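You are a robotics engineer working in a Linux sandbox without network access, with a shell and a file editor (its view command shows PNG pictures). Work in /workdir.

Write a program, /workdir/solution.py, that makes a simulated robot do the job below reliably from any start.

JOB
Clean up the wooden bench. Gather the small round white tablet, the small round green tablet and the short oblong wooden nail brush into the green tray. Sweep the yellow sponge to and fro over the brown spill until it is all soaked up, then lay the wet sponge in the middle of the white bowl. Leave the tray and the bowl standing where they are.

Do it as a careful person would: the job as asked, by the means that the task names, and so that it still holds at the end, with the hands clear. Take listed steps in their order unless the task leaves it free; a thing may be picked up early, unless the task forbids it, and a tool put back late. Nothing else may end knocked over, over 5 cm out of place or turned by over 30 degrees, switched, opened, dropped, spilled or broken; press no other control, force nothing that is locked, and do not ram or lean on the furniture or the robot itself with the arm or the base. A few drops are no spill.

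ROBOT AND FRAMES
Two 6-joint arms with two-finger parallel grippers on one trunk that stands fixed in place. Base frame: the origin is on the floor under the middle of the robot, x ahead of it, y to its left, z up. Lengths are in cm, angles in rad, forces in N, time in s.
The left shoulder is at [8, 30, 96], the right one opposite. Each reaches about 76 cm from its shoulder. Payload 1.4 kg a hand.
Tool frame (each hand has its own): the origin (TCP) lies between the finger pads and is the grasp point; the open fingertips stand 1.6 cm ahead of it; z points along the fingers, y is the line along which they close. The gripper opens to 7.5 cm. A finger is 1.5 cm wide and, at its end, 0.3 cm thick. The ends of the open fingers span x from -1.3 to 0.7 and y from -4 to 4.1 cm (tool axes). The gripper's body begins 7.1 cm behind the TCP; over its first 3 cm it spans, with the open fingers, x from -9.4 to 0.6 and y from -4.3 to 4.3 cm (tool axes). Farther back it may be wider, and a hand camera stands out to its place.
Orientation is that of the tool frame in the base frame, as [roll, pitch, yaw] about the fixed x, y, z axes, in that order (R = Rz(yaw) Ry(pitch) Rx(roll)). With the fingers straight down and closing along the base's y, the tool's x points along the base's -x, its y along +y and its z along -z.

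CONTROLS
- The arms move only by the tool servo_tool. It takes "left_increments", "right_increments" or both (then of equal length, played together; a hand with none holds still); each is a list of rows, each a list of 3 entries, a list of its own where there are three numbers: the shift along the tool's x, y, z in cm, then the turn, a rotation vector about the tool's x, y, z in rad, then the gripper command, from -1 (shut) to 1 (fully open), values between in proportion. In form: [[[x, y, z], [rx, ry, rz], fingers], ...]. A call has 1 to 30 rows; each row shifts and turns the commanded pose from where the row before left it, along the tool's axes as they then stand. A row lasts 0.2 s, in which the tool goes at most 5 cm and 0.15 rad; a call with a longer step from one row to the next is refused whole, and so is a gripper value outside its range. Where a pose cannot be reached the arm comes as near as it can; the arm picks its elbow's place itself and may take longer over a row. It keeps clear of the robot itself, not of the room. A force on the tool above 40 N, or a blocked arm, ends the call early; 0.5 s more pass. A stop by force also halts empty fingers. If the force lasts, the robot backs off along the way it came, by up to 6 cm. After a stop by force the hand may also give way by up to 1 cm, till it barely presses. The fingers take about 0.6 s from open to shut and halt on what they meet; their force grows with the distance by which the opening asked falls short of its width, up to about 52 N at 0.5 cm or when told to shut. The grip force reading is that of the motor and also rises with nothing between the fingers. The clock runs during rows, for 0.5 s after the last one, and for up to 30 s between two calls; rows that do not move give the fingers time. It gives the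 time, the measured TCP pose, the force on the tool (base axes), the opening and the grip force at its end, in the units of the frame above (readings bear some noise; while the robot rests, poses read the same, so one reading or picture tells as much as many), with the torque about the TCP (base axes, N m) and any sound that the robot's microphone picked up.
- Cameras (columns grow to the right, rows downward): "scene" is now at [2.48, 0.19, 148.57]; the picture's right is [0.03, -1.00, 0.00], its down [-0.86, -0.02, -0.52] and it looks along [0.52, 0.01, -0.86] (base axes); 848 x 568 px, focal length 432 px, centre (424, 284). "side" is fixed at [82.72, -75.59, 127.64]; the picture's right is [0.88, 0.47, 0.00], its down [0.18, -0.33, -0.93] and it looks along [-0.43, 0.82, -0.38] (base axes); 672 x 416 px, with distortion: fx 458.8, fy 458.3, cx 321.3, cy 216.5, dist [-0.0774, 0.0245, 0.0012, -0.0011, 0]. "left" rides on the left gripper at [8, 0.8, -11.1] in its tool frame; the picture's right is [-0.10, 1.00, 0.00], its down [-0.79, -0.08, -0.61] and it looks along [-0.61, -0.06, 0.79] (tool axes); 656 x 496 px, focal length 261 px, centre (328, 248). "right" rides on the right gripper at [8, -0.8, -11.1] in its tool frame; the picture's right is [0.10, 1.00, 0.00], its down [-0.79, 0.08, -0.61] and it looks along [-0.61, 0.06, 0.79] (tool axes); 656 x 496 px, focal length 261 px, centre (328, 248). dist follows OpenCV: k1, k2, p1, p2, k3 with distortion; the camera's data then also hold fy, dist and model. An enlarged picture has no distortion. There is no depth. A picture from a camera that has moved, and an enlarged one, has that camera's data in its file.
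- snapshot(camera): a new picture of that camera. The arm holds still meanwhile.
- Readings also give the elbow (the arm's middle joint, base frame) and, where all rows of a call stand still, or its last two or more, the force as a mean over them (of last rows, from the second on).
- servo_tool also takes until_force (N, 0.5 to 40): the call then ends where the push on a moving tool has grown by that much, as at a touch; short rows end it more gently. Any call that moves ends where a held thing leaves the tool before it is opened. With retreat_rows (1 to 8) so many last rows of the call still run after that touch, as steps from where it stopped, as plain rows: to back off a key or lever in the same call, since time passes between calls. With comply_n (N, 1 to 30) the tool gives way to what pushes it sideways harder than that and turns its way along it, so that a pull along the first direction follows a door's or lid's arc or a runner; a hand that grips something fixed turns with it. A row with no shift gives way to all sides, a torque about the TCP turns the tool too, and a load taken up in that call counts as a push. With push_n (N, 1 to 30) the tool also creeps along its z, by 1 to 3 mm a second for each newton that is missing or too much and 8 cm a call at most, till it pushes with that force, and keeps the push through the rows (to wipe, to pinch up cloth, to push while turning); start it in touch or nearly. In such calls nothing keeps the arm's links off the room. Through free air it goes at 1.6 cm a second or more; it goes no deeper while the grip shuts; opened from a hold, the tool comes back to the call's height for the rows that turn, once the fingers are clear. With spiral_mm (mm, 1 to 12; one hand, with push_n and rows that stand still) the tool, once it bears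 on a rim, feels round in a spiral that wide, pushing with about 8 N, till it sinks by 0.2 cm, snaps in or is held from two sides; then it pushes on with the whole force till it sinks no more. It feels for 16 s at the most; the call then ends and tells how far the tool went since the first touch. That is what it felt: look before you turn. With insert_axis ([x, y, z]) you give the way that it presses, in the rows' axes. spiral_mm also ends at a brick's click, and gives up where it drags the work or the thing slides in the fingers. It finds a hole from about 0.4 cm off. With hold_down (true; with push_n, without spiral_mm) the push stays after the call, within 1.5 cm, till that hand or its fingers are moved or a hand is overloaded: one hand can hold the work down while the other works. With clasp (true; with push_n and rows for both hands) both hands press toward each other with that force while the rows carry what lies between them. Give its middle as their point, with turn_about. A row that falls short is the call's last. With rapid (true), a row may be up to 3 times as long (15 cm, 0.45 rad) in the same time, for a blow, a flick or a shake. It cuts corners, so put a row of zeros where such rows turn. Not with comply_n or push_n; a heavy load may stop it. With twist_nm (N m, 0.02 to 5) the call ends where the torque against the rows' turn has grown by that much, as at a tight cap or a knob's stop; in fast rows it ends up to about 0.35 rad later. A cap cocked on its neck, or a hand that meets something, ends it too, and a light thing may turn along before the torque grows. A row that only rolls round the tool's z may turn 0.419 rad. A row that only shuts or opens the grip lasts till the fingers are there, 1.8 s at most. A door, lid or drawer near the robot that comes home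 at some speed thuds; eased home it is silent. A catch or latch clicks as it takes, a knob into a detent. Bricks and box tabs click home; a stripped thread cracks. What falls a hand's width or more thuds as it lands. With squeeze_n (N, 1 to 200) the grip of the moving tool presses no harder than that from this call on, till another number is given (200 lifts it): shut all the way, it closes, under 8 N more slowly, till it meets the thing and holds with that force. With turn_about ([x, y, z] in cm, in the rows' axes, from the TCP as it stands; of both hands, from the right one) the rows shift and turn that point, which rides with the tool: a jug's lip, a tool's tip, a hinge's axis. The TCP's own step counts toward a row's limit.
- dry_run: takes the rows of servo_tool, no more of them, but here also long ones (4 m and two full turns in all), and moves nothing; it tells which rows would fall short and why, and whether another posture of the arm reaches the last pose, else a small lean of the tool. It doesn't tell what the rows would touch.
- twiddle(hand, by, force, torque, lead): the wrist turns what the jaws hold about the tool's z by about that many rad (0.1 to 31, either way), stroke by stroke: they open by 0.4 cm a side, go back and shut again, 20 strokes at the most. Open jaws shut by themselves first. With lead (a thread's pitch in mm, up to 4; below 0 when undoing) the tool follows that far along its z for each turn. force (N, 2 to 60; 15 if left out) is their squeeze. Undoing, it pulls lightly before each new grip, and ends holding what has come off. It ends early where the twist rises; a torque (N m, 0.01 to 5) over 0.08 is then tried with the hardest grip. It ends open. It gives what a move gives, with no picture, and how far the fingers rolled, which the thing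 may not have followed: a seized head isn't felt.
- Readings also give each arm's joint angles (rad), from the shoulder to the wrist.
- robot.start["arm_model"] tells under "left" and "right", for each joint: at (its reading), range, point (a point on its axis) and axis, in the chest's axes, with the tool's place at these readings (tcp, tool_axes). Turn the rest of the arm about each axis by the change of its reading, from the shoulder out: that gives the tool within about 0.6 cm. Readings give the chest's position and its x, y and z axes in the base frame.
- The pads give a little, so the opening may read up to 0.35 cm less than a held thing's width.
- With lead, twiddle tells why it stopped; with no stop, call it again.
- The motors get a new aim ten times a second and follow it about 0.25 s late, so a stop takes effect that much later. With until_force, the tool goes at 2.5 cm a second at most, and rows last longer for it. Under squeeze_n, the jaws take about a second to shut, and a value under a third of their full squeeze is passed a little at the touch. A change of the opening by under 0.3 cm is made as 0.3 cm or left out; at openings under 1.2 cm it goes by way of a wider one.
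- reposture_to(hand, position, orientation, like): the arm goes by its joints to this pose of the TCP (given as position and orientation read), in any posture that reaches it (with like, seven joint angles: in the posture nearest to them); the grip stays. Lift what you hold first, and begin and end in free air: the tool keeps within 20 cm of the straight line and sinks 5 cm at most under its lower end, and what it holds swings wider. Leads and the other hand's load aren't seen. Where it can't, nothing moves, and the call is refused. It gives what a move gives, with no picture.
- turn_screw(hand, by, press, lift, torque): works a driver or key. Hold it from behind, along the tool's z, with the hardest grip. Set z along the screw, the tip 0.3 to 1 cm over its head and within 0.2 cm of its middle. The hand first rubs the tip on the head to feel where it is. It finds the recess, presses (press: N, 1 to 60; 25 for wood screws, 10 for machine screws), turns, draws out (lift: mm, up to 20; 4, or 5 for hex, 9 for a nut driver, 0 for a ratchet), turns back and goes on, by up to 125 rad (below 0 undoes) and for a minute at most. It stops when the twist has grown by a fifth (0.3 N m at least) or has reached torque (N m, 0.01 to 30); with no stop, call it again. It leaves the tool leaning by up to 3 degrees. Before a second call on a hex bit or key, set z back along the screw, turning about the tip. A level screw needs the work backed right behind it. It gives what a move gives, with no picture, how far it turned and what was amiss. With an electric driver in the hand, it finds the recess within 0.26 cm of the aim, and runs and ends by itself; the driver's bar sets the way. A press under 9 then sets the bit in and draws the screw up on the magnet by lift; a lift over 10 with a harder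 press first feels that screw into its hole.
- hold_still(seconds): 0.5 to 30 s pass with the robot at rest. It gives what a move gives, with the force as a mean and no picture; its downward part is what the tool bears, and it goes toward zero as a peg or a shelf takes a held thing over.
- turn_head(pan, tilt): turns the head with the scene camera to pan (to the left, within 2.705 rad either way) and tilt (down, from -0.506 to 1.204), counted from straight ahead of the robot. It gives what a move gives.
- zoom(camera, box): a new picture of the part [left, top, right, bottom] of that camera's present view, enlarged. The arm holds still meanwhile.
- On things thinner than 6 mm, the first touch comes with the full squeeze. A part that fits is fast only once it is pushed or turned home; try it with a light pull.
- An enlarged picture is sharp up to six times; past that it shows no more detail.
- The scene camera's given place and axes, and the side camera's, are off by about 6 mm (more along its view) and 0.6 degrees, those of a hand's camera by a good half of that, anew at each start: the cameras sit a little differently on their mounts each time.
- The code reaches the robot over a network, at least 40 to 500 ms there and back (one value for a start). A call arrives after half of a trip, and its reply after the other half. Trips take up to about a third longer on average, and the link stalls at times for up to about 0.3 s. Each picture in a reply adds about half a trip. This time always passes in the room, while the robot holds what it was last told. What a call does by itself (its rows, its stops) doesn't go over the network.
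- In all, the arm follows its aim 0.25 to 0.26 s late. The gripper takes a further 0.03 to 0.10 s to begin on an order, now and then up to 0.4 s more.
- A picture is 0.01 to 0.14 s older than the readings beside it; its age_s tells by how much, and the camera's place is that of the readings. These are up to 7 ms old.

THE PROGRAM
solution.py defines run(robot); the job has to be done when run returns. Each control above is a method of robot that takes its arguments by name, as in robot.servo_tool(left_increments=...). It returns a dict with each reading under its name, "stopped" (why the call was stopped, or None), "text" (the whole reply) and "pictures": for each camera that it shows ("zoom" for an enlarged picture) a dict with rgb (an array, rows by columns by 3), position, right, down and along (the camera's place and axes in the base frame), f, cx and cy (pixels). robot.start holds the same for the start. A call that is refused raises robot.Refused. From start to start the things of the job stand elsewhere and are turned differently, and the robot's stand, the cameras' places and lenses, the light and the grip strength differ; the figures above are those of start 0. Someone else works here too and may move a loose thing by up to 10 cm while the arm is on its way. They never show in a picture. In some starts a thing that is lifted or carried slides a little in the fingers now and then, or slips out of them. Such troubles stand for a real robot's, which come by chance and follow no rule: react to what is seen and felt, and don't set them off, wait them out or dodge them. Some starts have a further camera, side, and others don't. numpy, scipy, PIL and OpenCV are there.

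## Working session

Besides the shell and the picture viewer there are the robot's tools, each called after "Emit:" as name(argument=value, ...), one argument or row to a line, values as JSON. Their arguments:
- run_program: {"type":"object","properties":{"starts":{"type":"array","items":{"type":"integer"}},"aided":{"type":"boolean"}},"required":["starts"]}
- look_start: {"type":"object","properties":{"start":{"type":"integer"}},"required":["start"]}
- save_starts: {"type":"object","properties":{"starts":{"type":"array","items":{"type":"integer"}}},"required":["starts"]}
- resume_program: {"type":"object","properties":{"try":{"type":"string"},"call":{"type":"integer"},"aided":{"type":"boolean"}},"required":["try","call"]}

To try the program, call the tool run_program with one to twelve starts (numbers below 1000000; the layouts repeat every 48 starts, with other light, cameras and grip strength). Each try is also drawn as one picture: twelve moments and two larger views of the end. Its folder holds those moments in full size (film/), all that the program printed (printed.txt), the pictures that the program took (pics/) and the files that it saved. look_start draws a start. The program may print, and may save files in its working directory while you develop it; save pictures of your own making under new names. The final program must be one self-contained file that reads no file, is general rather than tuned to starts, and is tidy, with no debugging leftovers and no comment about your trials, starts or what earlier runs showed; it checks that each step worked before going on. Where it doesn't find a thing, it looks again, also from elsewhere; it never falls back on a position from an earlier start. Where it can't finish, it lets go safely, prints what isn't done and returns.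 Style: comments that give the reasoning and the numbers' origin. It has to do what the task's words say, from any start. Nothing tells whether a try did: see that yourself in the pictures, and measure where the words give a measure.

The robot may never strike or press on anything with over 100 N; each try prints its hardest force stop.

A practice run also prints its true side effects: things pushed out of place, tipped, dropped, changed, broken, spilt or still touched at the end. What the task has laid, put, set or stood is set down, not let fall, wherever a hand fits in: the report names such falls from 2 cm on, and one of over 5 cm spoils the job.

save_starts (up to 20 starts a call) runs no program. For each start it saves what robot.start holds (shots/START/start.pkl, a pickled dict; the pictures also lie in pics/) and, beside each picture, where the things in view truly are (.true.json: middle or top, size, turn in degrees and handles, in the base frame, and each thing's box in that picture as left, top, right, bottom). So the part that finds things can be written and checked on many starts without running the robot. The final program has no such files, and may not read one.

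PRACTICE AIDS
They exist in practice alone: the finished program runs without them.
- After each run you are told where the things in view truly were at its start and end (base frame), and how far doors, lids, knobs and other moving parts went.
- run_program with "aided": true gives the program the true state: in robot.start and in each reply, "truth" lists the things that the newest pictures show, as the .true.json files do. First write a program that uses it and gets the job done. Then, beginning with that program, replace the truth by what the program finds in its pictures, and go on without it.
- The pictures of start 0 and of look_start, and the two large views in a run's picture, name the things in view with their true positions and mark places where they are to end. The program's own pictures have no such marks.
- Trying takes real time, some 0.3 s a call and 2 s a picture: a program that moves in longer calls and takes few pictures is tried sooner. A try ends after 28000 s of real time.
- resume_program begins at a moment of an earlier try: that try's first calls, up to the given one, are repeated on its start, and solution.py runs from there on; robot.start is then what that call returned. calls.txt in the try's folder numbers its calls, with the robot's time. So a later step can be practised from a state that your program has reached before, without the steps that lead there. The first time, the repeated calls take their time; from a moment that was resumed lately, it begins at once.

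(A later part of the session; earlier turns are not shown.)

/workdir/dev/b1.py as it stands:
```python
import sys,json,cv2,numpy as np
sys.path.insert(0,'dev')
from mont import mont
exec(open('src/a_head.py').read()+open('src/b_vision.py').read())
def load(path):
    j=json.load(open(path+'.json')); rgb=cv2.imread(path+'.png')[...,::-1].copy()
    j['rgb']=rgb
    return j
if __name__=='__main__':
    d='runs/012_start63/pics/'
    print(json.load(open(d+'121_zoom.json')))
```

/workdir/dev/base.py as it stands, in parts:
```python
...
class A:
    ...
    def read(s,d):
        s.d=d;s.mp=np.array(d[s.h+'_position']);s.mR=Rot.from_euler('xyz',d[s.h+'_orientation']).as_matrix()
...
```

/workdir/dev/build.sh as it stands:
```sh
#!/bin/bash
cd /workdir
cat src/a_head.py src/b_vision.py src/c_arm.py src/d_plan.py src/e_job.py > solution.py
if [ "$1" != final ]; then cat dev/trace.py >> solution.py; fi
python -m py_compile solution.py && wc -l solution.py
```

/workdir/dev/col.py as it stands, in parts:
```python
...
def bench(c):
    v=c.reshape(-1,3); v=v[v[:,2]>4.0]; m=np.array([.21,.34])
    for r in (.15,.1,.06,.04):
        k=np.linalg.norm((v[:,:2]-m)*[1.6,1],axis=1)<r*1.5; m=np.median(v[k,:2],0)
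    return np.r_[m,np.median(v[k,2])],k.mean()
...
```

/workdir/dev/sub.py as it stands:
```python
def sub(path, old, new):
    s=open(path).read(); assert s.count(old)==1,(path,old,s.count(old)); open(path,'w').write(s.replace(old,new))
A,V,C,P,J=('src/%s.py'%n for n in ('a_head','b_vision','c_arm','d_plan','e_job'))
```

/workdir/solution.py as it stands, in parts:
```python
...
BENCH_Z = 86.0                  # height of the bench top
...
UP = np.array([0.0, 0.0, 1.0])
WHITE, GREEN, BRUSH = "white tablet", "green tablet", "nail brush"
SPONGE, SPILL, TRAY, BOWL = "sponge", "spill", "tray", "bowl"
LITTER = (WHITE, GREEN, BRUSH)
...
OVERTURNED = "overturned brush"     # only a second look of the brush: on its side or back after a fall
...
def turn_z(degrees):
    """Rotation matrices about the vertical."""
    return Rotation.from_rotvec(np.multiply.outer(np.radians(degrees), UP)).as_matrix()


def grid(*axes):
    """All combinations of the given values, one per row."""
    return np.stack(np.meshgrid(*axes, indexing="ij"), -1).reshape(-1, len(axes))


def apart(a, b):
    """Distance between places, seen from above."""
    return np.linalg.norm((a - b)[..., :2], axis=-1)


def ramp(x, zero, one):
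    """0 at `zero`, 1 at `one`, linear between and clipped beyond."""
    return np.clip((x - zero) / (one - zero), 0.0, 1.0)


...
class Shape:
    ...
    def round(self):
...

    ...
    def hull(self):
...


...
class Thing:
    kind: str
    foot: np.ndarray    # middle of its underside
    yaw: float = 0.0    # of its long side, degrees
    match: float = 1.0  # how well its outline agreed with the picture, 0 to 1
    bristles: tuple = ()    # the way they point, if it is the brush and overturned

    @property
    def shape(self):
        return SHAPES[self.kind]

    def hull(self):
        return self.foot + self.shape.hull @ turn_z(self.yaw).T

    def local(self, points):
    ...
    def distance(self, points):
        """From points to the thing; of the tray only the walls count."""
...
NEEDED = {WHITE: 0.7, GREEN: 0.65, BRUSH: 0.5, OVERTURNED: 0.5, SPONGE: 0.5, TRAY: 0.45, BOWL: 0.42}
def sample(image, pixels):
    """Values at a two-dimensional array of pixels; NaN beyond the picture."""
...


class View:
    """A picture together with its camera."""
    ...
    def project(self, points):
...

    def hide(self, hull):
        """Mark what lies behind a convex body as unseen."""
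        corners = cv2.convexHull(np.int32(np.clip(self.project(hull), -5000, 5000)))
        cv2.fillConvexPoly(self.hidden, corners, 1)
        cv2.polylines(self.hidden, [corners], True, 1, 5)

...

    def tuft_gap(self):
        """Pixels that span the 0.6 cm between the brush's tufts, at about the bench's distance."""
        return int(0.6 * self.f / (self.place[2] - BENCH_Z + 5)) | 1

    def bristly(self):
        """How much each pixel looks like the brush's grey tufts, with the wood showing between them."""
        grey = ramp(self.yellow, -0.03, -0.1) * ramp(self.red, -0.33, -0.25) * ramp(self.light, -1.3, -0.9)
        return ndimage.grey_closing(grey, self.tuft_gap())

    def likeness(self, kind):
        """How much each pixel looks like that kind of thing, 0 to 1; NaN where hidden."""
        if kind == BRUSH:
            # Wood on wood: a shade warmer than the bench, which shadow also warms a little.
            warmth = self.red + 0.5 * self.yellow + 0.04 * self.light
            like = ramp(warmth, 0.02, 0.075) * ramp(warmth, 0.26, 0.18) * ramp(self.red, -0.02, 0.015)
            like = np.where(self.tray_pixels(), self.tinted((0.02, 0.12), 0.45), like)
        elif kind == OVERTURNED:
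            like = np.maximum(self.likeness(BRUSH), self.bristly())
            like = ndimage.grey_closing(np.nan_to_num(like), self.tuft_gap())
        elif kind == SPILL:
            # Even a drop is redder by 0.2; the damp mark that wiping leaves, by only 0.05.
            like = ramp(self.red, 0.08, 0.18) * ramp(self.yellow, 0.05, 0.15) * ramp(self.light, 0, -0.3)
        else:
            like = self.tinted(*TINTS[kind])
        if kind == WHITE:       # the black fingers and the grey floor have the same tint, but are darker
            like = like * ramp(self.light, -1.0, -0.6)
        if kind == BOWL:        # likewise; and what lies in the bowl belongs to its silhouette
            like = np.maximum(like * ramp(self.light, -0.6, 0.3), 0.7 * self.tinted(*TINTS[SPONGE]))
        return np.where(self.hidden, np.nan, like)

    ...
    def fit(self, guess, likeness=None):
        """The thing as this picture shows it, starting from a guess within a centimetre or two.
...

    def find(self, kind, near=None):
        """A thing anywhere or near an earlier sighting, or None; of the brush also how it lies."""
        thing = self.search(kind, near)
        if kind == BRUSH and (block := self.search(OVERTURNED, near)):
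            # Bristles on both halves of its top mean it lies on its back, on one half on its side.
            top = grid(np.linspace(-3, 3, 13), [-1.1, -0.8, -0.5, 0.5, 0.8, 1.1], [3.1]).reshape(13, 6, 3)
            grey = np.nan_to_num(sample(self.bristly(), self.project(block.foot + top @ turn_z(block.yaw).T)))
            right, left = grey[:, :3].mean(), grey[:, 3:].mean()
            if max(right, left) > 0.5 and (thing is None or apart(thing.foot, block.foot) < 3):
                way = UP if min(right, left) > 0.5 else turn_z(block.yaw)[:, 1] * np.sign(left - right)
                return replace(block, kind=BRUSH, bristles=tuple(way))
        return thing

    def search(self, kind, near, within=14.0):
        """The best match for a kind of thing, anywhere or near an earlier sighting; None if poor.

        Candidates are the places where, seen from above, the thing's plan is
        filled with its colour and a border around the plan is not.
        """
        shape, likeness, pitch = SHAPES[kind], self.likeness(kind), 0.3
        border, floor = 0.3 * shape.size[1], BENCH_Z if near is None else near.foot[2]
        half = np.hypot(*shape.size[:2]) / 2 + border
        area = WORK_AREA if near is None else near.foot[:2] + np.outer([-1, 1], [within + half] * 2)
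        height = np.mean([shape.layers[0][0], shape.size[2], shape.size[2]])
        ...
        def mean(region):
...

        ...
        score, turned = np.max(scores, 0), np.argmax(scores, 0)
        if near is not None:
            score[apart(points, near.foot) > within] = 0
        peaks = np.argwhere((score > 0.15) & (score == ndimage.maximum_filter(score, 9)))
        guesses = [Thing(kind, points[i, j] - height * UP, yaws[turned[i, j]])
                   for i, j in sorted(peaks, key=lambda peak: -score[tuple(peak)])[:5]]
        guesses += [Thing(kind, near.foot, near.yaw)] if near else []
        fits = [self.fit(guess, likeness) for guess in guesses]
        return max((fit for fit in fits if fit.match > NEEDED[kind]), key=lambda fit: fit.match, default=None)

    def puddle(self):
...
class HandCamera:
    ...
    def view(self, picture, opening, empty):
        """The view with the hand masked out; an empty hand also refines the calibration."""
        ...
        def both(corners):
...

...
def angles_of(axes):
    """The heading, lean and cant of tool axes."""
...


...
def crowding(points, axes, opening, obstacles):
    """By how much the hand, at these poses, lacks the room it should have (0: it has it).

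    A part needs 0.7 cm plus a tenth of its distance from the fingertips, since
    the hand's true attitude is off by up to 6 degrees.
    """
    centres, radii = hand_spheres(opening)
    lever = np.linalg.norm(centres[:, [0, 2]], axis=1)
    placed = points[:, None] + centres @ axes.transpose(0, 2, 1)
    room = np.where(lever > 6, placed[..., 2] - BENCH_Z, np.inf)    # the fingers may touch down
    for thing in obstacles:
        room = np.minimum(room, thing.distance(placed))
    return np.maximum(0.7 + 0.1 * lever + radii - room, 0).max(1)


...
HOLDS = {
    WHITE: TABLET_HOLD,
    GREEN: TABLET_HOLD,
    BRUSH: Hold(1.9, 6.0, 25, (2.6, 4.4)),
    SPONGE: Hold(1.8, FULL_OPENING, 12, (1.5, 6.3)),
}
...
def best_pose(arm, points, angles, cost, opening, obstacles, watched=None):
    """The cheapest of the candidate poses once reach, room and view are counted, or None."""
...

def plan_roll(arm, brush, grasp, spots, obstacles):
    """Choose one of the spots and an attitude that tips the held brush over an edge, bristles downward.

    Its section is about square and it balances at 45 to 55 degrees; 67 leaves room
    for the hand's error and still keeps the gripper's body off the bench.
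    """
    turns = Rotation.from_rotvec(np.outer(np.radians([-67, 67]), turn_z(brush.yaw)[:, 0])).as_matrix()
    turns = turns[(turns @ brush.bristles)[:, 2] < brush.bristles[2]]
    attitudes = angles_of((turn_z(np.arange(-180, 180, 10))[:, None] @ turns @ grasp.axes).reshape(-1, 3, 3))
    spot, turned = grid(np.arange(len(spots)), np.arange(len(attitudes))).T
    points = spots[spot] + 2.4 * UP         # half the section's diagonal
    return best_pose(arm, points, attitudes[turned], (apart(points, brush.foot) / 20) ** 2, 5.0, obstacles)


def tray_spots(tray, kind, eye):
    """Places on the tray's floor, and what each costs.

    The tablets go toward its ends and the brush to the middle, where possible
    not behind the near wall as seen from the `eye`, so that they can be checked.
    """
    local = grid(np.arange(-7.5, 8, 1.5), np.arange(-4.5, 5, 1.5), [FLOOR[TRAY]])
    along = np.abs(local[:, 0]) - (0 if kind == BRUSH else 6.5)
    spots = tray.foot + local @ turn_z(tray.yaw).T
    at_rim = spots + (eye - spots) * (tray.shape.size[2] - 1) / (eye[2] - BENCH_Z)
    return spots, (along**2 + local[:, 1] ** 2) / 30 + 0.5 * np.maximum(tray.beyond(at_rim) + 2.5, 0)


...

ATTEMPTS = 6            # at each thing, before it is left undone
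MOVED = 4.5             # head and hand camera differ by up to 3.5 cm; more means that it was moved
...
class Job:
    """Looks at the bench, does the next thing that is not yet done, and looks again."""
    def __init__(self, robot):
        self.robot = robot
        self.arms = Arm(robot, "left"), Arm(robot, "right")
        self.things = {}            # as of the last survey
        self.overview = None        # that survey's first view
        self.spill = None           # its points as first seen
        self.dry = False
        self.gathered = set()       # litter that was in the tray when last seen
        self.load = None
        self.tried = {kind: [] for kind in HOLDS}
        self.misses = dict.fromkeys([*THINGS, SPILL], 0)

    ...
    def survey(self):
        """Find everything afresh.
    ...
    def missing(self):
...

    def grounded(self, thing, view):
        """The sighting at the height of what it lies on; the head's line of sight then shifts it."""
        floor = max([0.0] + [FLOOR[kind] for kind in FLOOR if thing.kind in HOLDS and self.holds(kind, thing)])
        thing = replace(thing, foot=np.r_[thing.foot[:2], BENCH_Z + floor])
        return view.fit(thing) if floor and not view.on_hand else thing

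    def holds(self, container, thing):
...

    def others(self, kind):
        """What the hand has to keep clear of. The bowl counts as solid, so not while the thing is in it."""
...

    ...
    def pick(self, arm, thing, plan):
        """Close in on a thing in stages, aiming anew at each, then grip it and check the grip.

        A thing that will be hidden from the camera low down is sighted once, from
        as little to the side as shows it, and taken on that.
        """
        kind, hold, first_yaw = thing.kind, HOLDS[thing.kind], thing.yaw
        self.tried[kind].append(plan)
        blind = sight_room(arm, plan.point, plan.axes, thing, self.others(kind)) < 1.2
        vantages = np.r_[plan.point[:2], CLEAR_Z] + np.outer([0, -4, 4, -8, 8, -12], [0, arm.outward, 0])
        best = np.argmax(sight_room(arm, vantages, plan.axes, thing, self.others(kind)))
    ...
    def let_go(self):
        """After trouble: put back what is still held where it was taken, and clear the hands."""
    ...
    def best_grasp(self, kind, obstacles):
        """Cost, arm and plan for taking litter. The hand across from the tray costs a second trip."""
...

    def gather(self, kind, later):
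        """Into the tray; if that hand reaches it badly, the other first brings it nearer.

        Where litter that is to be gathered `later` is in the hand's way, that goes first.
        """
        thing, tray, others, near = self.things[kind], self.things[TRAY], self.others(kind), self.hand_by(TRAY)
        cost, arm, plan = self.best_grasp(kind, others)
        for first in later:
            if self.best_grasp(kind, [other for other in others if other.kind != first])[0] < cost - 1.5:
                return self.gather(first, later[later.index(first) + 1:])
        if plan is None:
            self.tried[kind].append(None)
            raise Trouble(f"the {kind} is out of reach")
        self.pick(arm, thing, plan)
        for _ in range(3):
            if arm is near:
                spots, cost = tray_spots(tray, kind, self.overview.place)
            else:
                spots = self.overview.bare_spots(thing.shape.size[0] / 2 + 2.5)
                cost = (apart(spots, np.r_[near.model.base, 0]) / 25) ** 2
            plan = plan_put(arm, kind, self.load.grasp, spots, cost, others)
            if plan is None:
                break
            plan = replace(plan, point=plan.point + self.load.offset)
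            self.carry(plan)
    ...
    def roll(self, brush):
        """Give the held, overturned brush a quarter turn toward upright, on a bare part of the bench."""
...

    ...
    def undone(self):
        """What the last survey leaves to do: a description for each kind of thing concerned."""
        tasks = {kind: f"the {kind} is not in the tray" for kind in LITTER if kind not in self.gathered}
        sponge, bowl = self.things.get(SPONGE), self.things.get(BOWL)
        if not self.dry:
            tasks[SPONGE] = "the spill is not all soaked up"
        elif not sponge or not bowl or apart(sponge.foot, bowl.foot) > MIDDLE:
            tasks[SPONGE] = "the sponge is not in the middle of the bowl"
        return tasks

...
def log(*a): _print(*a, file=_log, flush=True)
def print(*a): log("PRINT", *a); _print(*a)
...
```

View /workdir/dev/a.png

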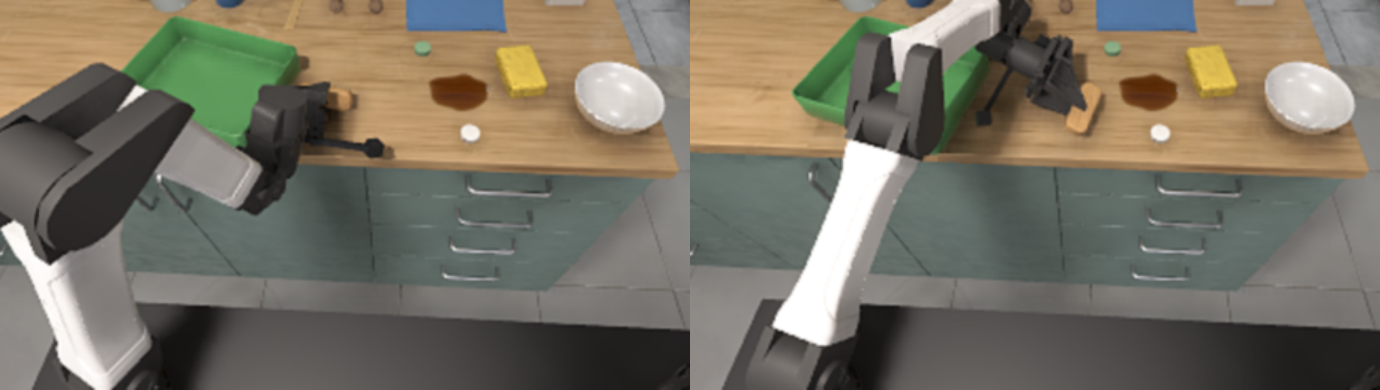

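```bash
cd /workdir && cat > /tmp/e.py <<'E'
import sys; sys.path.insert(0,'dev')
from sub import *
sub(A, '''    bristles: tuple = ()    # the way they point, if it is the brush and overturned
''', '''    bristles: tuple = ()    # of an overturned brush: the level direction toward which they show
''')
sub(V, '''            like = np.maximum(self.likeness(BRUSH), self.bristly())
            like = ndimage.grey_closing(np.nan_to_num(like), self.tuft_gap())
''', '''            like = self.filled(np.fmax(self.likeness(BRUSH), self.bristly()))
''')
sub(V, '''    def tuft_gap(self):
        """Pixels that span the 0.6 cm between the brush's tufts, at about the bench's distance."""
        return int(0.6 * self.f / (self.place[2] - BENCH_Z + 5)) | 1

    def bristly(self):
        """How much each pixel looks like the brush's grey tufts, with the wood showing between them."""
        grey = ramp(self.yellow, -0.03, -0.1) * ramp(self.red, -0.33, -0.25) * ramp(self.light, -1.3, -0.9)
        return ndimage.grey_closing(grey, self.tuft_gap())
''', '''    def filled(self, likeness):
        """With gaps closed that are as wide as those between the brush's tufts, 0.6 cm."""
        return ndimage.grey_closing(likeness, int(0.6 * self.f / (self.place[2] - BENCH_Z + 5)) | 1)

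    def bristly(self):
        """How much each pixel looks like the brush's tufts: grey, but not green and not black."""
        grey = ramp(self.yellow, -0.03, -0.1) * ramp(self.red, -0.33, -0.25) * ramp(self.light, -1.3, -0.9)
        return self.filled(grey * (1 - self.hidden))
''')
s=open(V).read()
a=s.index('    def find(self, kind, near=None):'); b=s.index('    def search(')
s=s[:a]+'''    def find(self, kind, near=None):
        """A thing anywhere or near an earlier sighting, or None; of the brush also how it lies."""
        thing = next(iter(self.search(kind, near)), None)
        for block in self.search(OVERTURNED, near) if kind == BRUSH else ():
            if (thing is None or apart(thing.foot, block.foot) < 3) and (side := self.bristle_side(block)):
                return replace(block, kind=BRUSH, bristles=side)
        return thing

    def bristle_side(self, block):
        """Toward which side of this outline bristles show on top; () if it is no overturned brush.

        On its side the brush has them along one edge, on its back along both.
        Either way a third or more of it is wood, which sets it apart from other grey things.
        """
        turn = turn_z(block.yaw)
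        edges = np.array([grid(np.linspace(-3, 3, 13), [side * 0.85, side * 1.15], [3.1]) for side in (-1, 1)])
        right, left = np.nan_to_num(sample(self.bristly(), self.project(block.foot + edges @ turn.T))).mean(1)
        inside = cv2.fillConvexPoly(np.zeros_like(self.hidden), self.silhouette(block.hull()), 1)
        wood = np.nansum(self.likeness(BRUSH) * inside) / max(inside.sum(), 1)
        return tuple(turn[:, 1] * (1 if left > right else -1)) if max(left, right) > 0.55 and wood > 0.22 else ()

'''+s[b:]
open(V,'w').write(s)
sub(V, '''        """The best match for a kind of thing, anywhere or near an earlier sighting; None if poor.
''', '''        """The good matches for a kind of thing, best first.
''')
sub(V, '''        return max((fit for fit in fits if fit.match > NEEDED[kind]), key=lambda fit: fit.match, default=None)
''', '''        return sorted((fit for fit in fits if fit.match > NEEDED[kind]), key=lambda fit: -fit.match)
''')
sub(V, '''    def hide(self, hull):
        """Mark what lies behind a convex body as unseen."""
        corners = cv2.convexHull(np.int32(np.clip(self.project(hull), -5000, 5000)))
''', '''    def silhouette(self, hull):
        return cv2.convexHull(np.int32(np.clip(self.project(hull), -5000, 5000)))

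    def hide(self, hull):
        """Mark what lies behind a convex body as unseen."""
        corners = self.silhouette(hull)
''')
sub(C, '''    room = np.where(lever > 6, placed[..., 2] - BENCH_Z, np.inf)    # the fingers may touch down
    for thing in obstacles:
        room = np.minimum(room, thing.distance(placed))
    return np.maximum(0.7 + 0.1 * lever + radii - room, 0).max(1)
''', '''    rooms = [np.where(lever > 6, placed[..., 2] - BENCH_Z, np.inf)]     # the fingers may touch down
    rooms += [thing.distance(placed) for thing in obstacles]
    return sum(np.maximum(0.7 + 0.1 * lever + radii - room, 0).max(1) for room in rooms)
''')
s=open(P).read()
a=s.index('def plan_roll('); b=s.index('def tray_spots(')
s=s[:a]+'''def plan_roll(arm, brush, grasp, spots, obstacles):
    """Choose one of the spots and an attitude that tips the held brush over an edge, bristles downward.

    Its section is about square, so it balances at about 45 degrees; 65 leaves room
    for the hand's error and still keeps the gripper's body off the bench.
    """
    tipped = Rotation.from_rotvec(np.radians(65) * np.cross(UP, brush.bristles)).as_matrix() @ grasp.axes
    options = grid(np.arange(len(spots)), np.arange(-180, 180, 10))
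    points, axes = spots[options[:, 0]] + 2.4 * UP, turn_z(options[:, 1]) @ tipped      # half the diagonal up
    # The low-lying wrist, and the way that the hand backs out, need room too.
    behind = crowding(points - 8 * axes[..., 2] * [1, 1, 0], axes, HOLDS[BRUSH].opening, obstacles)
    cost = (apart(points, brush.foot) / 20) ** 2 + 4 * behind
    return best_pose(arm, points, angles_of(axes), cost, HOLDS[BRUSH].opening, obstacles)


'''+s[b:]
open(P,'w').write(s)
sub(J, 'ATTEMPTS = 6 ', 'ATTEMPTS = 8 ')
sub(J, '''        self.gathered = set()       # litter that was in the tray when last seen
''', '''        self.gathered = set()       # litter that lay right way up in the tray when last seen
''')
sub(J, '''            self.gathered = {kind for kind in LITTER if self.holds(TRAY, self.things.get(kind))} \\
                | self.gathered & self.missing()
''', '''            self.gathered &= self.missing()
            self.gathered |= {kind for kind, thing in self.things.items()
                              if kind in LITTER and self.holds(TRAY, thing) and not thing.bristles}
''')
sub(J, '''        return view.fit(thing) if floor and not view.on_hand else thing
''', '''        return view.fit(thing) if floor and not view.on_hand and not thing.bristles else thing
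''')
sub(J, '''        """Close in on a thing in stages, aiming anew at each, then grip it and check the grip.
''', '''        """Close in on a thing in stages, aiming anew at each, grip it, and return the last sighting.
''')
sub(J, '''        self.pick(arm, thing, plan)
        for _ in range(3):
            if arm is near:
''', '''        thing = self.pick(arm, thing, plan)
        if thing.bristles and len(self.tried[kind]) < ATTEMPTS:
            return self.roll(thing)
        for _ in range(3):
            if arm is near:
''')
sub(J, '''        Where litter that is to be gathered `later` is in the hand's way, that goes first.
''', '''        Where litter that is to be gathered `later` is in the hand's way, that goes first.
        An overturned brush is first rolled upright, for as long as there are attempts left.
''')
sub(J, '''f"the {kind} is not in the tray" for''', '''f"the {kind} is not in the tray, or is overturned" for''')
E
python /tmp/e.py && cat > dev/rolltest.py <<'E'
_job_run = run
def run(robot):
    """Practice: first turn the brush over (1 or 2 quarter turns), maybe put it into the tray so, then do the job."""
    job = Job(robot)
    seed = int(abs(robot.start["pictures"]["scene"]["position"][0]) * 1000)
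    turns, into_tray = 1 + seed % 2, seed // 2 % 2
    print("turns", turns, "into tray", into_tray)
    done = 0
    for _ in range(8):
        try:
            job.survey()
            b = job.things[BRUSH]
            cost, arm, plan = job.best_grasp(BRUSH, job.others(BRUSH))
            job.tried[BRUSH].clear()
            if done == turns:
                if into_tray:
                    job.tried[BRUSH] += [None] * ATTEMPTS
                    job.gather(BRUSH, [])
                break
            brush = job.pick(arm, b, plan)
            job.roll(replace(brush, bristles=tuple(-np.array(brush.bristles)) if brush.bristles else tuple(turn_z(brush.yaw)[:, 1] * (1 if seed // 4 % 2 else -1))))
            done += 1
        except Trouble as t:
            print("trouble", t); job.let_go()
    log("=========== JOB")
    job.tried[BRUSH].clear()
    globals()["Job"] = lambda robot: job
    _job_run(robot)
E
dev/build.sh && cat dev/rolltest.py >> solution.py && python - <<'E'
import sys; sys.path.insert(0,'dev')
from b1 import *
import time
for n in ('012_start63/pics/120_scene','012_start63/pics/101_scene','012_start63/pics/199_scene','013_start0/pics/051_scene','013_start0/pics/112_scene','012_start63/pics/057_scene'):
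    t=time.time(); print(View(load('runs/'+n)).find(BRUSH), round(time.time()-t,1))
E
```

```text
1282 solution.py
Thing(kind='nail brush', foot=array([41.54978439, -1.34155268, 86.        ]), yaw=np.float64(146.60665844736607), match=np.float64(0.7339540587531196), bristles=(np.float64(0.5503837171704061), np.float64(0.8349118299998431), np.float64(-0.0))) 0.6
Thing(kind='nail brush', foot=array([43.07114577,  4.51547137, 86.        ]), yaw=np.float64(135.27359633987285), match=np.float64(0.7604351043701172), bristles=()) 0.6
Thing(kind='nail brush', foot=array([50.36223673, 41.30530081, 86.        ]), yaw=np.float64(15.983137093293546), match=np.float64(0.8964809841579862), bristles=(np.float64(0.27535443183562164), np.float64(-0.9613427780289827), np.float64(-0.0))) 0.6
Thing(kind='nail brush', foot=array([48.48542852, 13.95649862, 86.        ]), yaw=np.float64(89.21264597318599), match=np.float64(0.7936102549235026), bristles=(np.float64(0.9999055813011928), np.float64(-0.013741487645944517), np.float64(-0.0))) 0.6
Thing(kind='nail brush', foot=array([46.74880997,  8.69057315, 86.        ]), yaw=np.float64(143.85293179354778), match=np.float64(0.8584610091315376), bristles=(np.float64(0.5898599182593974), np.float64(0.8075055893497066), np.float64(-0.0))) 0.6
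None 0.6
```

Emit:
run_program(
  starts=[98,99,101,105,111,114],
  aided=true,
)

```text
start 98: the program ran to its end; ended at 394 s after 207 calls; force stops 0; side effects: peg tray was pushed out of place; picture: runs/014_start98/film.png
truly, at the start (base frame, cm): descaling tablet middle [41.2, -7.8, 86.6], turned 69.0 degrees; peg tray top [52.7, 32.8, 86.4], turned 99.0 degrees; toilet tablet middle [60.1, -4.6, 86.6], turned -101.0 degrees; nail brush middle [51.6, -1.1, 87.7], turned 113.0 degrees; cleaning sponge middle [57.0, -25.0, 87.7]; manicure bowl top [54.7, -39.4, 86.4], turned 160.0 degrees; manicure bowl middle [54.7, -39.4, 88.3], turned 160.0 degrees; peg tray middle [52.7, 32.8, 89.0], turned 99.0 degrees; right bench top drawer middle [58.8, -23.0, 73.6], slid to 0.0 (shut 0.0, open 34.3); right bench second drawer middle [58.7, -23.0, 59.3], slid to 0.0 (shut 0.0, open 34.3); curd soap bar middle [79.5, -37.0, 87.3], turned -86.0 degrees; face cloth middle [78.3, -14.2, 86.3], its own corners [[67.6, -4.5, 86.5], [68.4, -24.2, 86.3], [88.3, -23.5, 86.3], [87.5, -3.8, 86.4]], 100% lying open; bench cupboard right door middle [41.9, 22.1, 45.8], turned to 0.0 degrees (shut 0.0, open 100.0)
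truly, at the end (base frame, cm): descaling tablet middle [51.0, 49.8, 87.0], turned 148.0 degrees; peg tray top [50.3, 45.0, 86.4], turned 87.0 degrees; toilet tablet middle [52.6, 39.1, 87.0], turned -7.0 degrees; nail brush middle [49.1, 44.8, 88.1], turned 168.0 degrees; cleaning sponge middle [54.6, -39.5, 88.8]; manicure bowl top [54.7, -39.4, 86.4], turned 160.0 degrees; peg tray middle [50.3, 45.0, 89.0], turned 87.0 degrees; manicure bowl middle [54.7, -39.4, 88.3], turned 160.0 degrees
truly, parts that move: right bench top drawer slides from 0 (shut) to 343 (open) mm: 0 at the start, 0 to 0 on the way, 0 at the end; right bench second drawer slides from 0 (shut) to 343 (open) mm: 0 at the start, 0 to 0 on the way, 0 at the end; bench cupboard right door turns from 0 (shut) to 100 (open) degrees: 0 at the start, 0 to 0 on the way, 0 at the end; battery tester switch turns from -7 (shut) to 7 (open) degrees: -7 at the start, -7 to -7 on the way, -7 at the end; wax warmer dial turns from 0 (shut) to 180 (open) degrees: 0 at the start, 0 to 0 on the way, 0 at the end; hair dryer slide switch slides from 0 (shut) to 24 (open) mm: 0 at the start, 0 to 0 on the way, 0 at the end
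turns 1 into tray 1
trouble the nail brush is not where it was

start 99: the program ran to its end; ended at 252 s after 159 calls; force stops 0; side effects: peg tray was pushed out of place; picture: runs/014_start99/film.png
truly, at the start (base frame, cm): descaling tablet middle [42.2, -2.8, 86.6], turned 3.0 degrees; peg tray top [45.3, 34.5, 86.4], turned 166.0 degrees; toilet tablet middle [46.0, 16.6, 86.6], turned -137.0 degrees; nail brush middle [55.1, 8.9, 87.7], turned -143.0 degrees; cleaning sponge middle [52.0, -20.0, 87.7]; manicure bowl top [47.4, -35.5, 86.4], turned 108.0 degrees; peg tray middle [45.3, 34.5, 89.0], turned 166.0 degrees; manicure bowl middle [47.4, -35.5, 88.3], turned 108.0 degrees; wax spatula middle [70.0, 23.5, 86.1], turned -94.0 degrees; rinsing beaker middle [71.0, 38.0, 91.0], turned -90.0 degrees; blush brush middle [73.9, 15.6, 87.4], turned -85.0 degrees; wax pot middle [79.2, 34.4, 89.8], turned -110.0 degrees; measuring jug middle [69.6, 52.3, 92.0], turned -80.0 degrees; right bench top drawer middle [53.8, -18.0, 73.6], slid to 0.0 (shut 0.0, open 34.3); powder brush middle [74.0, 7.4, 87.4], turned -85.0 degrees; battery middle [75.0, 56.9, 88.5], turned -90.0 degrees
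truly, at the end (base frame, cm): descaling tablet middle [39.1, 44.0, 87.0], turned 43.0 degrees; peg tray top [46.3, 42.9, 86.4], turned 165.0 degrees; toilet tablet middle [52.7, 37.4, 87.0], turned -132.0 degrees; nail brush middle [46.4, 42.0, 88.1], turned -166.0 degrees; cleaning sponge middle [47.3, -35.8, 88.8]; manicure bowl top [47.4, -35.5, 86.4], turned 108.0 degrees; peg tray middle [46.3, 42.9, 89.0], turned 165.0 degrees; manicure bowl middle [47.4, -35.5, 88.3], turned 108.0 degrees
truly, parts that move: right bench top drawer slides from 0 (shut) to 343 (open) mm: 0 at the start, 0 to 0 on the way, 0 at the end; right bench second drawer slides from 0 (shut) to 343 (open) mm: 0 at the start, 0 to 0 on the way, 0 at the end; brush washer button button slides from 0 (shut) to 3 (open) mm: -0 at the start, -0 to -0 on the way, -0 at the end; battery tester switch turns from -7 (shut) to 7 (open) degrees: -7 at the start, -7 to -7 on the way, -7 at the end; wax warmer dial turns from 0 (shut) to 180 (open) degrees: 0 at the start, 0 to 0 on the way, 0 at the end; hair dryer slide switch slides from 0 (shut) to 24 (open) mm: 0 at the start, 0 to 0 on the way, 0 at the end
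turns 1 into tray 1

start 101: the program ran to its end; ended at 378 s after 246 calls; force stops 0; side effects: none; picture: runs/014_start101/film.png
truly, at the start (base frame, cm): descaling tablet middle [43.8, -11.8, 86.6], turned -27.0 degrees; peg tray top [50.9, 28.7, 86.4], turned -128.0 degrees; toilet tablet middle [61.9, 2.4, 86.6], turned -134.0 degrees; nail brush middle [48.6, 4.1, 87.7], turned -8.0 degrees; cleaning sponge middle [57.0, -20.0, 87.7]; manicure bowl top [61.6, -35.4, 86.4], turned 91.0 degrees; peg tray middle [50.9, 28.7, 89.0], turned -128.0 degrees; manicure bowl middle [61.6, -35.4, 88.3], turned 91.0 degrees; wax spatula middle [75.0, 23.5, 86.1], turned -94.0 degrees; right bench top drawer middle [58.8, -18.0, 73.6], slid to 0.0 (shut 0.0, open 34.3); rinsing beaker middle [76.0, 38.0, 91.0], turned -90.0 degrees; blush brush middle [78.9, 15.6, 87.4], turned -85.0 degrees; measuring jug middle [74.6, 52.3, 92.0], turned -80.0 degrees; wax pot middle [84.2, 34.4, 89.8], turned -110.0 degrees; powder brush middle [79.0, 7.4, 87.4], turned -85.0 degrees; right bench second drawer middle [58.7, -18.0, 59.3], slid to 0.0 (shut 0.0, open 34.3)
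truly, at the end (base frame, cm): descaling tablet middle [54.6, 38.3, 87.0], turned 53.0 degrees; peg tray top [50.6, 33.0, 86.4], turned -129.0 degrees; toilet tablet middle [48.2, 27.1, 87.0], turned -75.0 degrees; nail brush middle [50.8, 33.7, 88.1], turned 3.0 degrees; cleaning sponge middle [62.0, -35.3, 89.0]; manicure bowl top [61.6, -35.4, 86.4], turned 91.0 degrees; peg tray middle [50.6, 33.0, 89.0], turned -129.0 degrees
truly, parts that move: right bench top drawer slides from 0 (shut) to 343 (open) mm: 0 at the start, 0 to 0 on the way, 0 at the end; right bench second drawer slides from 0 (shut) to 343 (open) mm: 0 at the start, 0 to 0 on the way, 0 at the end; brush washer button button slides from 0 (shut) to 3 (open) mm: -0 at the start, -0 to -0 on the way, -0 at the end; bench cupboard right door turns from 0 (shut) to 100 (open) degrees: 0 at the start, 0 to 0 on the way, 0 at the end; battery tester switch turns from -7 (shut) to 7 (open) degrees: -7 at the start, -7 to -7 on the way, -7 at the end
turns 1 into tray 1
Starting over, as the nail brush is not where it was.

start 105: the program ran to its end; ended at 335 s after 172 calls; force stops 0; side effects: nail brush tipped; picture: runs/014_start105/film.png
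truly, at the start (base frame, cm): descaling tablet middle [43.7, -6.3, 86.6], turned -30.0 degrees; peg tray top [54.7, 26.6, 86.4], turned 86.0 degrees; toilet tablet middle [65.1, 5.5, 86.6], turned 121.0 degrees; nail brush middle [49.2, 4.8, 87.7], turned -30.0 degrees; cleaning sponge middle [57.0, -20.0, 87.7]; manicure bowl top [45.6, -35.6, 86.4], turned -105.0 degrees; manicure bowl middle [45.6, -35.6, 88.3], turned -105.0 degrees; peg tray middle [54.7, 26.6, 89.0], turned 86.0 degrees; right bench top drawer middle [58.8, -18.0, 73.6], slid to 0.0 (shut 0.0, open 34.3); right bench second drawer middle [58.7, -18.0, 59.3], slid to 0.0 (shut 0.0, open 34.3); bench cupboard right door middle [41.9, 27.1, 45.8], turned to 0.0 degrees (shut 0.0, open 100.0); wax spatula middle [75.0, 23.5, 86.1], turned -94.0 degrees
truly, at the end (base frame, cm): descaling tablet middle [55.0, 32.7, 87.0], turned 16.0 degrees; peg tray top [54.8, 26.6, 86.4], turned 86.0 degrees; toilet tablet middle [54.3, 20.8, 87.0], turned 124.0 degrees; nail brush middle [45.8, -19.9, 87.7], turned -90.0 degrees; cleaning sponge middle [45.5, -35.7, 88.7]; manicure bowl top [45.6, -35.6, 86.4], turned -105.0 degrees; manicure bowl middle [45.6, -35.6, 88.3], turned -105.0 degrees
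truly, parts that move: right bench top drawer slides from 0 (shut) to 343 (open) mm: 0 at the start, 0 to 0 on the way, 0 at the end; right bench second drawer slides from 0 (shut) to 343 (open) mm: 0 at the start, 0 to 0 on the way, 0 at the end; bench cupboard right door turns from 0 (shut) to 100 (open) degrees: 0 at the start, 0 to 0 on the way, 0 at the end; wax warmer dial turns from 0 (shut) to 180 (open) degrees: 0 at the start, 0 to 0 on the way, 0 at the end; brush washer button button slides from 0 (shut) to 3 (open) mm: -0 at the start, -0 to -0 on the way, -0 at the end
turns 1 into tray 0
Starting over, as the nail brush is not where it was.
Starting over, as the nail brush is not where it was.
Starting over, as the nail brush is not where it was.
Starting over, as the nail brush is not where it was.
Starting over, as the nail brush is not where it was.
Starting over, as the nail brush is not where it was.
Starting over, as the nail brush is not where it was.
Starting over, as the nail brush is not where it was.
Not done: the nail brush is not in the tray, or is overturned.

start 111: the program ran to its end; ended at 610 s after 339 calls; force stops 0; side effects: none; picture: runs/014_start111/film.png
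truly, at the start (base frame, cm): descaling tablet middle [46.9, 12.1, 86.6], turned -14.0 degrees; peg tray top [50.2, 38.6, 86.4], turned -79.0 degrees; toilet tablet middle [63.5, -5.4, 86.6], turned 119.0 degrees; nail brush middle [43.9, 4.1, 87.7], turned 136.0 degrees; cleaning sponge middle [57.0, -20.0, 87.7]; manicure bowl top [55.2, -35.7, 86.4], turned -117.0 degrees; manicure bowl middle [55.2, -35.7, 88.3], turned -117.0 degrees; peg tray middle [50.2, 38.6, 89.0], turned -79.0 degrees; right bench top drawer middle [58.8, -18.0, 73.6], slid to 0.0 (shut 0.0, open 34.3); right bench second drawer middle [58.7, -18.0, 59.3], slid to 0.0 (shut 0.0, open 34.3); curd soap bar middle [79.5, -32.0, 87.3], turned -86.0 degrees; face cloth middle [78.3, -9.2, 86.3], its own corners [[67.6, 0.5, 86.5], [68.4, -19.2, 86.3], [88.3, -18.5, 86.3], [87.5, 1.2, 86.4]], 100% lying open; bench cupboard right door middle [41.9, 27.1, 45.8], turned to 0.0 degrees (shut 0.0, open 100.0); wax spatula middle [75.0, 23.5, 86.1], turned -94.0 degrees
truly, at the end (base frame, cm): descaling tablet middle [51.4, 33.2, 87.0], turned 9.0 degrees; peg tray top [50.2, 39.3, 86.4], turned -80.0 degrees; toilet tablet middle [49.2, 46.7, 87.0], turned 149.0 degrees; nail brush middle [52.8, 38.8, 88.1], turned -164.0 degrees; cleaning sponge middle [55.3, -35.6, 88.7]; manicure bowl top [55.2, -35.7, 86.4], turned -117.0 degrees; peg tray middle [50.2, 39.3, 89.0], turned -80.0 degrees; manicure bowl middle [55.2, -35.7, 88.3], turned -117.0 degrees
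truly, parts that move: right bench top drawer slides from 0 (shut) to 343 (open) mm: 0 at the start, 0 to 0 on the way, 0 at the end; right bench second drawer slides from 0 (shut) to 343 (open) mm: 0 at the start, 0 to 0 on the way, 0 at the end; bench cupboard right door turns from 0 (shut) to 100 (open) degrees: 0 at the start, 0 to 0 on the way, 0 at the end; wax warmer dial turns from 0 (shut) to 180 (open) degrees: 0 at the start, 0 to 0 on the way, 0 at the end
turns 1 into tray 1
trouble the left arm stopped short (stopped in row 5 (left hand): the held thing left the tool; the commanded pose is now the measured one)
trouble the nail brush is not where it was
trouble the nail brush is not where it was
trouble the nail brush is not where it was
Starting over, as the nail brush is not where it was.

start 114: the program ran to its end; ended at 368 s after 211 calls; force stops 0; side effects: none; picture: runs/014_start114/film.png
truly, at the start (base frame, cm): descaling tablet middle [43.5, -8.5, 86.6], turned -98.0 degrees; toilet tablet middle [64.6, -0.4, 86.6], turned -147.0 degrees; nail brush middle [42.8, 9.8, 87.7], turned -104.0 degrees; cleaning sponge middle [57.0, -20.0, 87.7]; manicure bowl top [56.0, -36.0, 86.4], turned 39.0 degrees; peg tray middle [49.3, 40.5, 89.0], turned 179.0 degrees; manicure bowl middle [56.0, -36.0, 88.3], turned 39.0 degrees; right bench top drawer middle [58.8, -18.0, 73.6], slid to 0.0 (shut 0.0, open 34.3); wax spatula middle [75.0, 23.5, 86.1], turned -94.0 degrees; right bench second drawer middle [58.7, -18.0, 59.3], slid to 0.0 (shut 0.0, open 34.3); rinsing beaker middle [76.0, 38.0, 91.0], turned -90.0 degrees; curd soap bar middle [79.5, -32.0, 87.3], turned -86.0 degrees; blush brush middle [78.9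, 15.6, 87.4], turned -85.0 degrees; measuring jug middle [74.6, 52.3, 92.0], turned -80.0 degrees; bench cupboard right door middle [41.9, 27.1, 45.8], turned to 0.0 degrees (shut 0.0, open 100.0); wax pot middle [84.2, 34.4, 89.8], turned -110.0 degrees
truly, at the end (base frame, cm): descaling tablet middle [43.6, 40.6, 87.0], turned -39.0 degrees; peg tray top [49.3, 40.5, 86.4], turned 179.0 degrees; toilet tablet middle [55.3, 40.3, 87.0], turned -94.0 degrees; nail brush middle [49.7, 39.2, 88.1], turned 90.0 degrees; cleaning sponge middle [56.0, -36.0, 88.7]; manicure bowl top [56.0, -36.0, 86.4], turned 39.0 degrees; peg tray middle [49.3, 40.5, 89.0], turned 179.0 degrees; manicure bowl middle [56.0, -36.0, 88.3], turned 39.0 degrees
truly, parts that move: right bench top drawer slides from 0 (shut) to 343 (open) mm: 0 at the start, 0 to 0 on the way, 0 at the end; right bench second drawer slides from 0 (shut) to 343 (open) mm: 0 at the start, 0 to 0 on the way, 0 at the end; bench cupboard right door turns from 0 (shut) to 100 (open) degrees: 0 at the start, 0 to 0 on the way, 0 at the end; brush washer button button slides from 0 (shut) to 3 (open) mm: -0 at the start, -0 to -0 on the way, -0 at the end
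turns 1 into tray 0
```

```bash
cd /workdir && for s in 98 99 101; do echo "== $s"; grep -E "^   tray|^carry|^roll|^pick|=====|PRINT|^set_down" runs/014_start$s/log.txt | cut -c1-130 | head -32; done; grep -A16 "^roll" runs/014_start99/log.txt | head -40 | cut -c1-170
```

```text
== 98
PRINT turns 1 into tray 1
   tray[53.16 32.74 86.  ] yaw 99 m 0.86
pick left nail [51.52 -1.92 86.  ] yaw 113 m 0.68 plan[51.52 -1.92 87.9 ] [293.19  27.5    0.  ] cost 0.93
PRINT trouble the nail brush is not where it was
   tray[53.16 32.74 86.  ] yaw 98 m 0.87
pick left nail [55.24 -6.38 86.  ] yaw 117 m 0.74 plan[55.24 -6.38 87.9 ] [296.88  40.     0.  ] cost 2.05
roll nail [56.57 -6.48 87.16] yaw 110 m 0.63 BRISTLES [ 0.94  0.34 -0.  ]
carry plan[48.  -2.  88.4] [ 38.99  17.69 -69.36] cost 11.23
set_down [48.93 -2.07 88.4 ] axes[ 39.  18. -69.]
   tray[50.92 45.08 86.  ] yaw 87 m 0.79
pick left nail [49.45 -1.73 86.  ] yaw 9 m 0.81 BRISTLES [ 0.16 -0.99 -0.  ] plan[49.45 -1.73 87.9 ] [ 9.46 25.   -2.5 ] cost 0.88
carry plan[51.05 44.51 88.32] [15.  25.  -2.5] cost 0.39
set_down [51.05 44.51 88.32] axes[15. 25. -2.]
=========== JOB
   tray[50.92 45.08 86.  ] yaw 87 m 0.79
   tray[50.92 45.08 86.  ] yaw 87 m 0.79
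   tray[50.93 45.09 86.  ] yaw 87 m 0.79
   tray[50.93 45.08 86.  ] yaw 87 m 0.80
   tray[50.93 45.09 86.  ] yaw 87 m 0.79
   tray[50.93 45.09 86.  ] yaw 87 m 0.79
== 99
PRINT turns 1 into tray 1
   tray[46.11 33.87 86.  ] yaw 166 m 0.78
pick left nail [55.74  8.09 86.  ] yaw 37 m 0.78 plan[55.74  8.09 87.9 ] [216.73 -17.5    0.  ] cost 0.72
roll nail [54.99  8.59 86.24] yaw 38 m 0.60 BRISTLES [ 0.62 -0.79 -0.  ]
carry plan[46.   6.  88.4] [ 72.53  -7.04 -66.16] cost 24.58
set_down [45.48  6.35 88.4 ] axes[ 73.  -7. -66.]
   tray[47.06 42.   86.  ] yaw 165 m 0.79
pick left nail [48.74  5.42 86.  ] yaw 83 m 0.82 plan[48.74  5.42 87.9 ] [262.67   7.5    2.5 ] cost 0.35
carry plan[46.46 42.12 88.49] [15.    5.    1.92] cost 0.09
set_down [46.46 42.12 88.49] axes[15.  5.  2.]
=========== JOB
   tray[47.06 42.   86.  ] yaw 165 m 0.79
   tray[47.08 42.17 86.  ] yaw 165 m 0.79
   tray[47.08 42.17 86.  ] yaw 165 m 0.79
   tray[47.08 42.17 86.  ] yaw 165 m 0.79
== 101
PRINT turns 1 into tray 1
   tray[51.23 28.65 86.  ] yaw 52 m 0.85
pick left nail [48.88  3.83 86.  ] yaw 170 m 0.76 plan[48.88  3.83 87.9 ] [349.78  15.     0.  ] cost 0.26
roll nail [48.72  3.72 86.31] yaw 170 m 0.84 BRISTLES [-0.17 -0.98  0.  ]
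carry plan[54.   6.  88.4] [-73.01   5.85  65.86] cost 11.29
set_down [53.89  5.93 88.4 ] axes[-73.   6.  66.]
   tray[50.86 32.99 86.  ] yaw 51 m 0.86
pick left nail [52.18  5.   86.  ] yaw 116 m 0.90 plan[52.18  5.   87.9 ] [295.91  20.     0.  ] cost 0.58
carry plan[51.52 33.2  88.33] [ 0.   20.    0.49] cost 0.25
set_down [51.52 33.2  88.33] axes[ 0. 20.  0.]
=========== JOB
   tray[50.85 32.98 86.  ] yaw 51 m 0.86
   tray[50.86 32.98 86.  ] yaw 51 m 0.86
   tray[50.87 32.98 86.  ] yaw 51 m 0.86
   tray[50.87 32.98 86.  ] yaw 51 m 0.86
PRINT Starting over, as the nail brush is not where it was.
   tray[50.87 32.98 86.  ] yaw 51 m 0.86
   tray[50.87 32.98 86.  ] yaw 51 m 0.85
   tray[50.87 32.98 86.  ] yaw 51 m 0.86
   tray[50.87 32.98 86.  ] yaw 51 m 0.85
roll nail [54.99  8.59 86.24] yaw 38 m 0.60 BRISTLES [ 0.62 -0.79 -0.  ]
carry plan[46.   6.  88.4] [ 72.53  -7.04 -66.16] cost 24.58
    rise 96.40 -> None at [55.04  8.66 96.91] lag [-0.03  0.09 -0.99] ang [-141.  -19.    4.] w 3.54 t 38
    travel [46.   6.  96.9] axes[ 73.  -7. -66.] 94.50 -> None at [45.85  5.98 95.91] lag [-0.16 -0.02 -0.99] ang [ 73.  -6. -65.] w 3.54 t 45
set_down [45.48  6.35 88.4 ] axes[ 73.  -7. -66.]
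    settle [45.48  6.35 95.91] axes[ 73.  -7. -66.] -> None at [45.4   6.35 95.38] lag [-0.15 -0.   -0.53] ang [ 73.  -6. -65.] w 3.54 t 46
    settle [45.48  6.35 90.6 ] axes[ 73.  -7. -66.] -> None at [45.44  6.35 90.45] lag [-0.12  0.   -0.15] ang [ 73.  -6. -66.] w 3.54 t 48
    touch_down 89.10 axes[ 73.  -7. -66.] -> True at [45.69  6.19 88.85] lag [ 0.14 -0.16  0.11] ang [ 72.  -7. -67.] w 3.54 t 51
    set_grip 4.90 -> None at [45.83  6.21 89.49] lag [ 0.28 -0.14  0.74] ang [ 72.  -7. -68.] w 4.83 t 53
    rise 95.00 -> None at [41.07  8.06 95.22] lag [-0.19  0.1  -0.58] ang [ 72.  -7. -66.] w 4.85 t 56
    rise 95.00 -> None at [41.07  8.06 95.22] lag [-0.19  0.1  -0.58] ang [ 72.  -7. -66.] w 4.85 t 56
    travel [18. 52. 97.] axes[60. -0.  0.] 95.00 -> None at [17.95 51.88 96.87] lag [-0.06 -0.12 -0.13] ang [60.  0.  0.] w 4.85 t 60
survey -> None 
   tray[47.06 42.   86.  ] yaw 165 m 0.79
   bowl[ 48.4  -36.29  86.  ] yaw -0 m 0.66
   white[43.2  -3.34 86.  ] yaw -0 m 0.90
   green[46.98 16.1  86.  ] yaw 0 m 0.90
```

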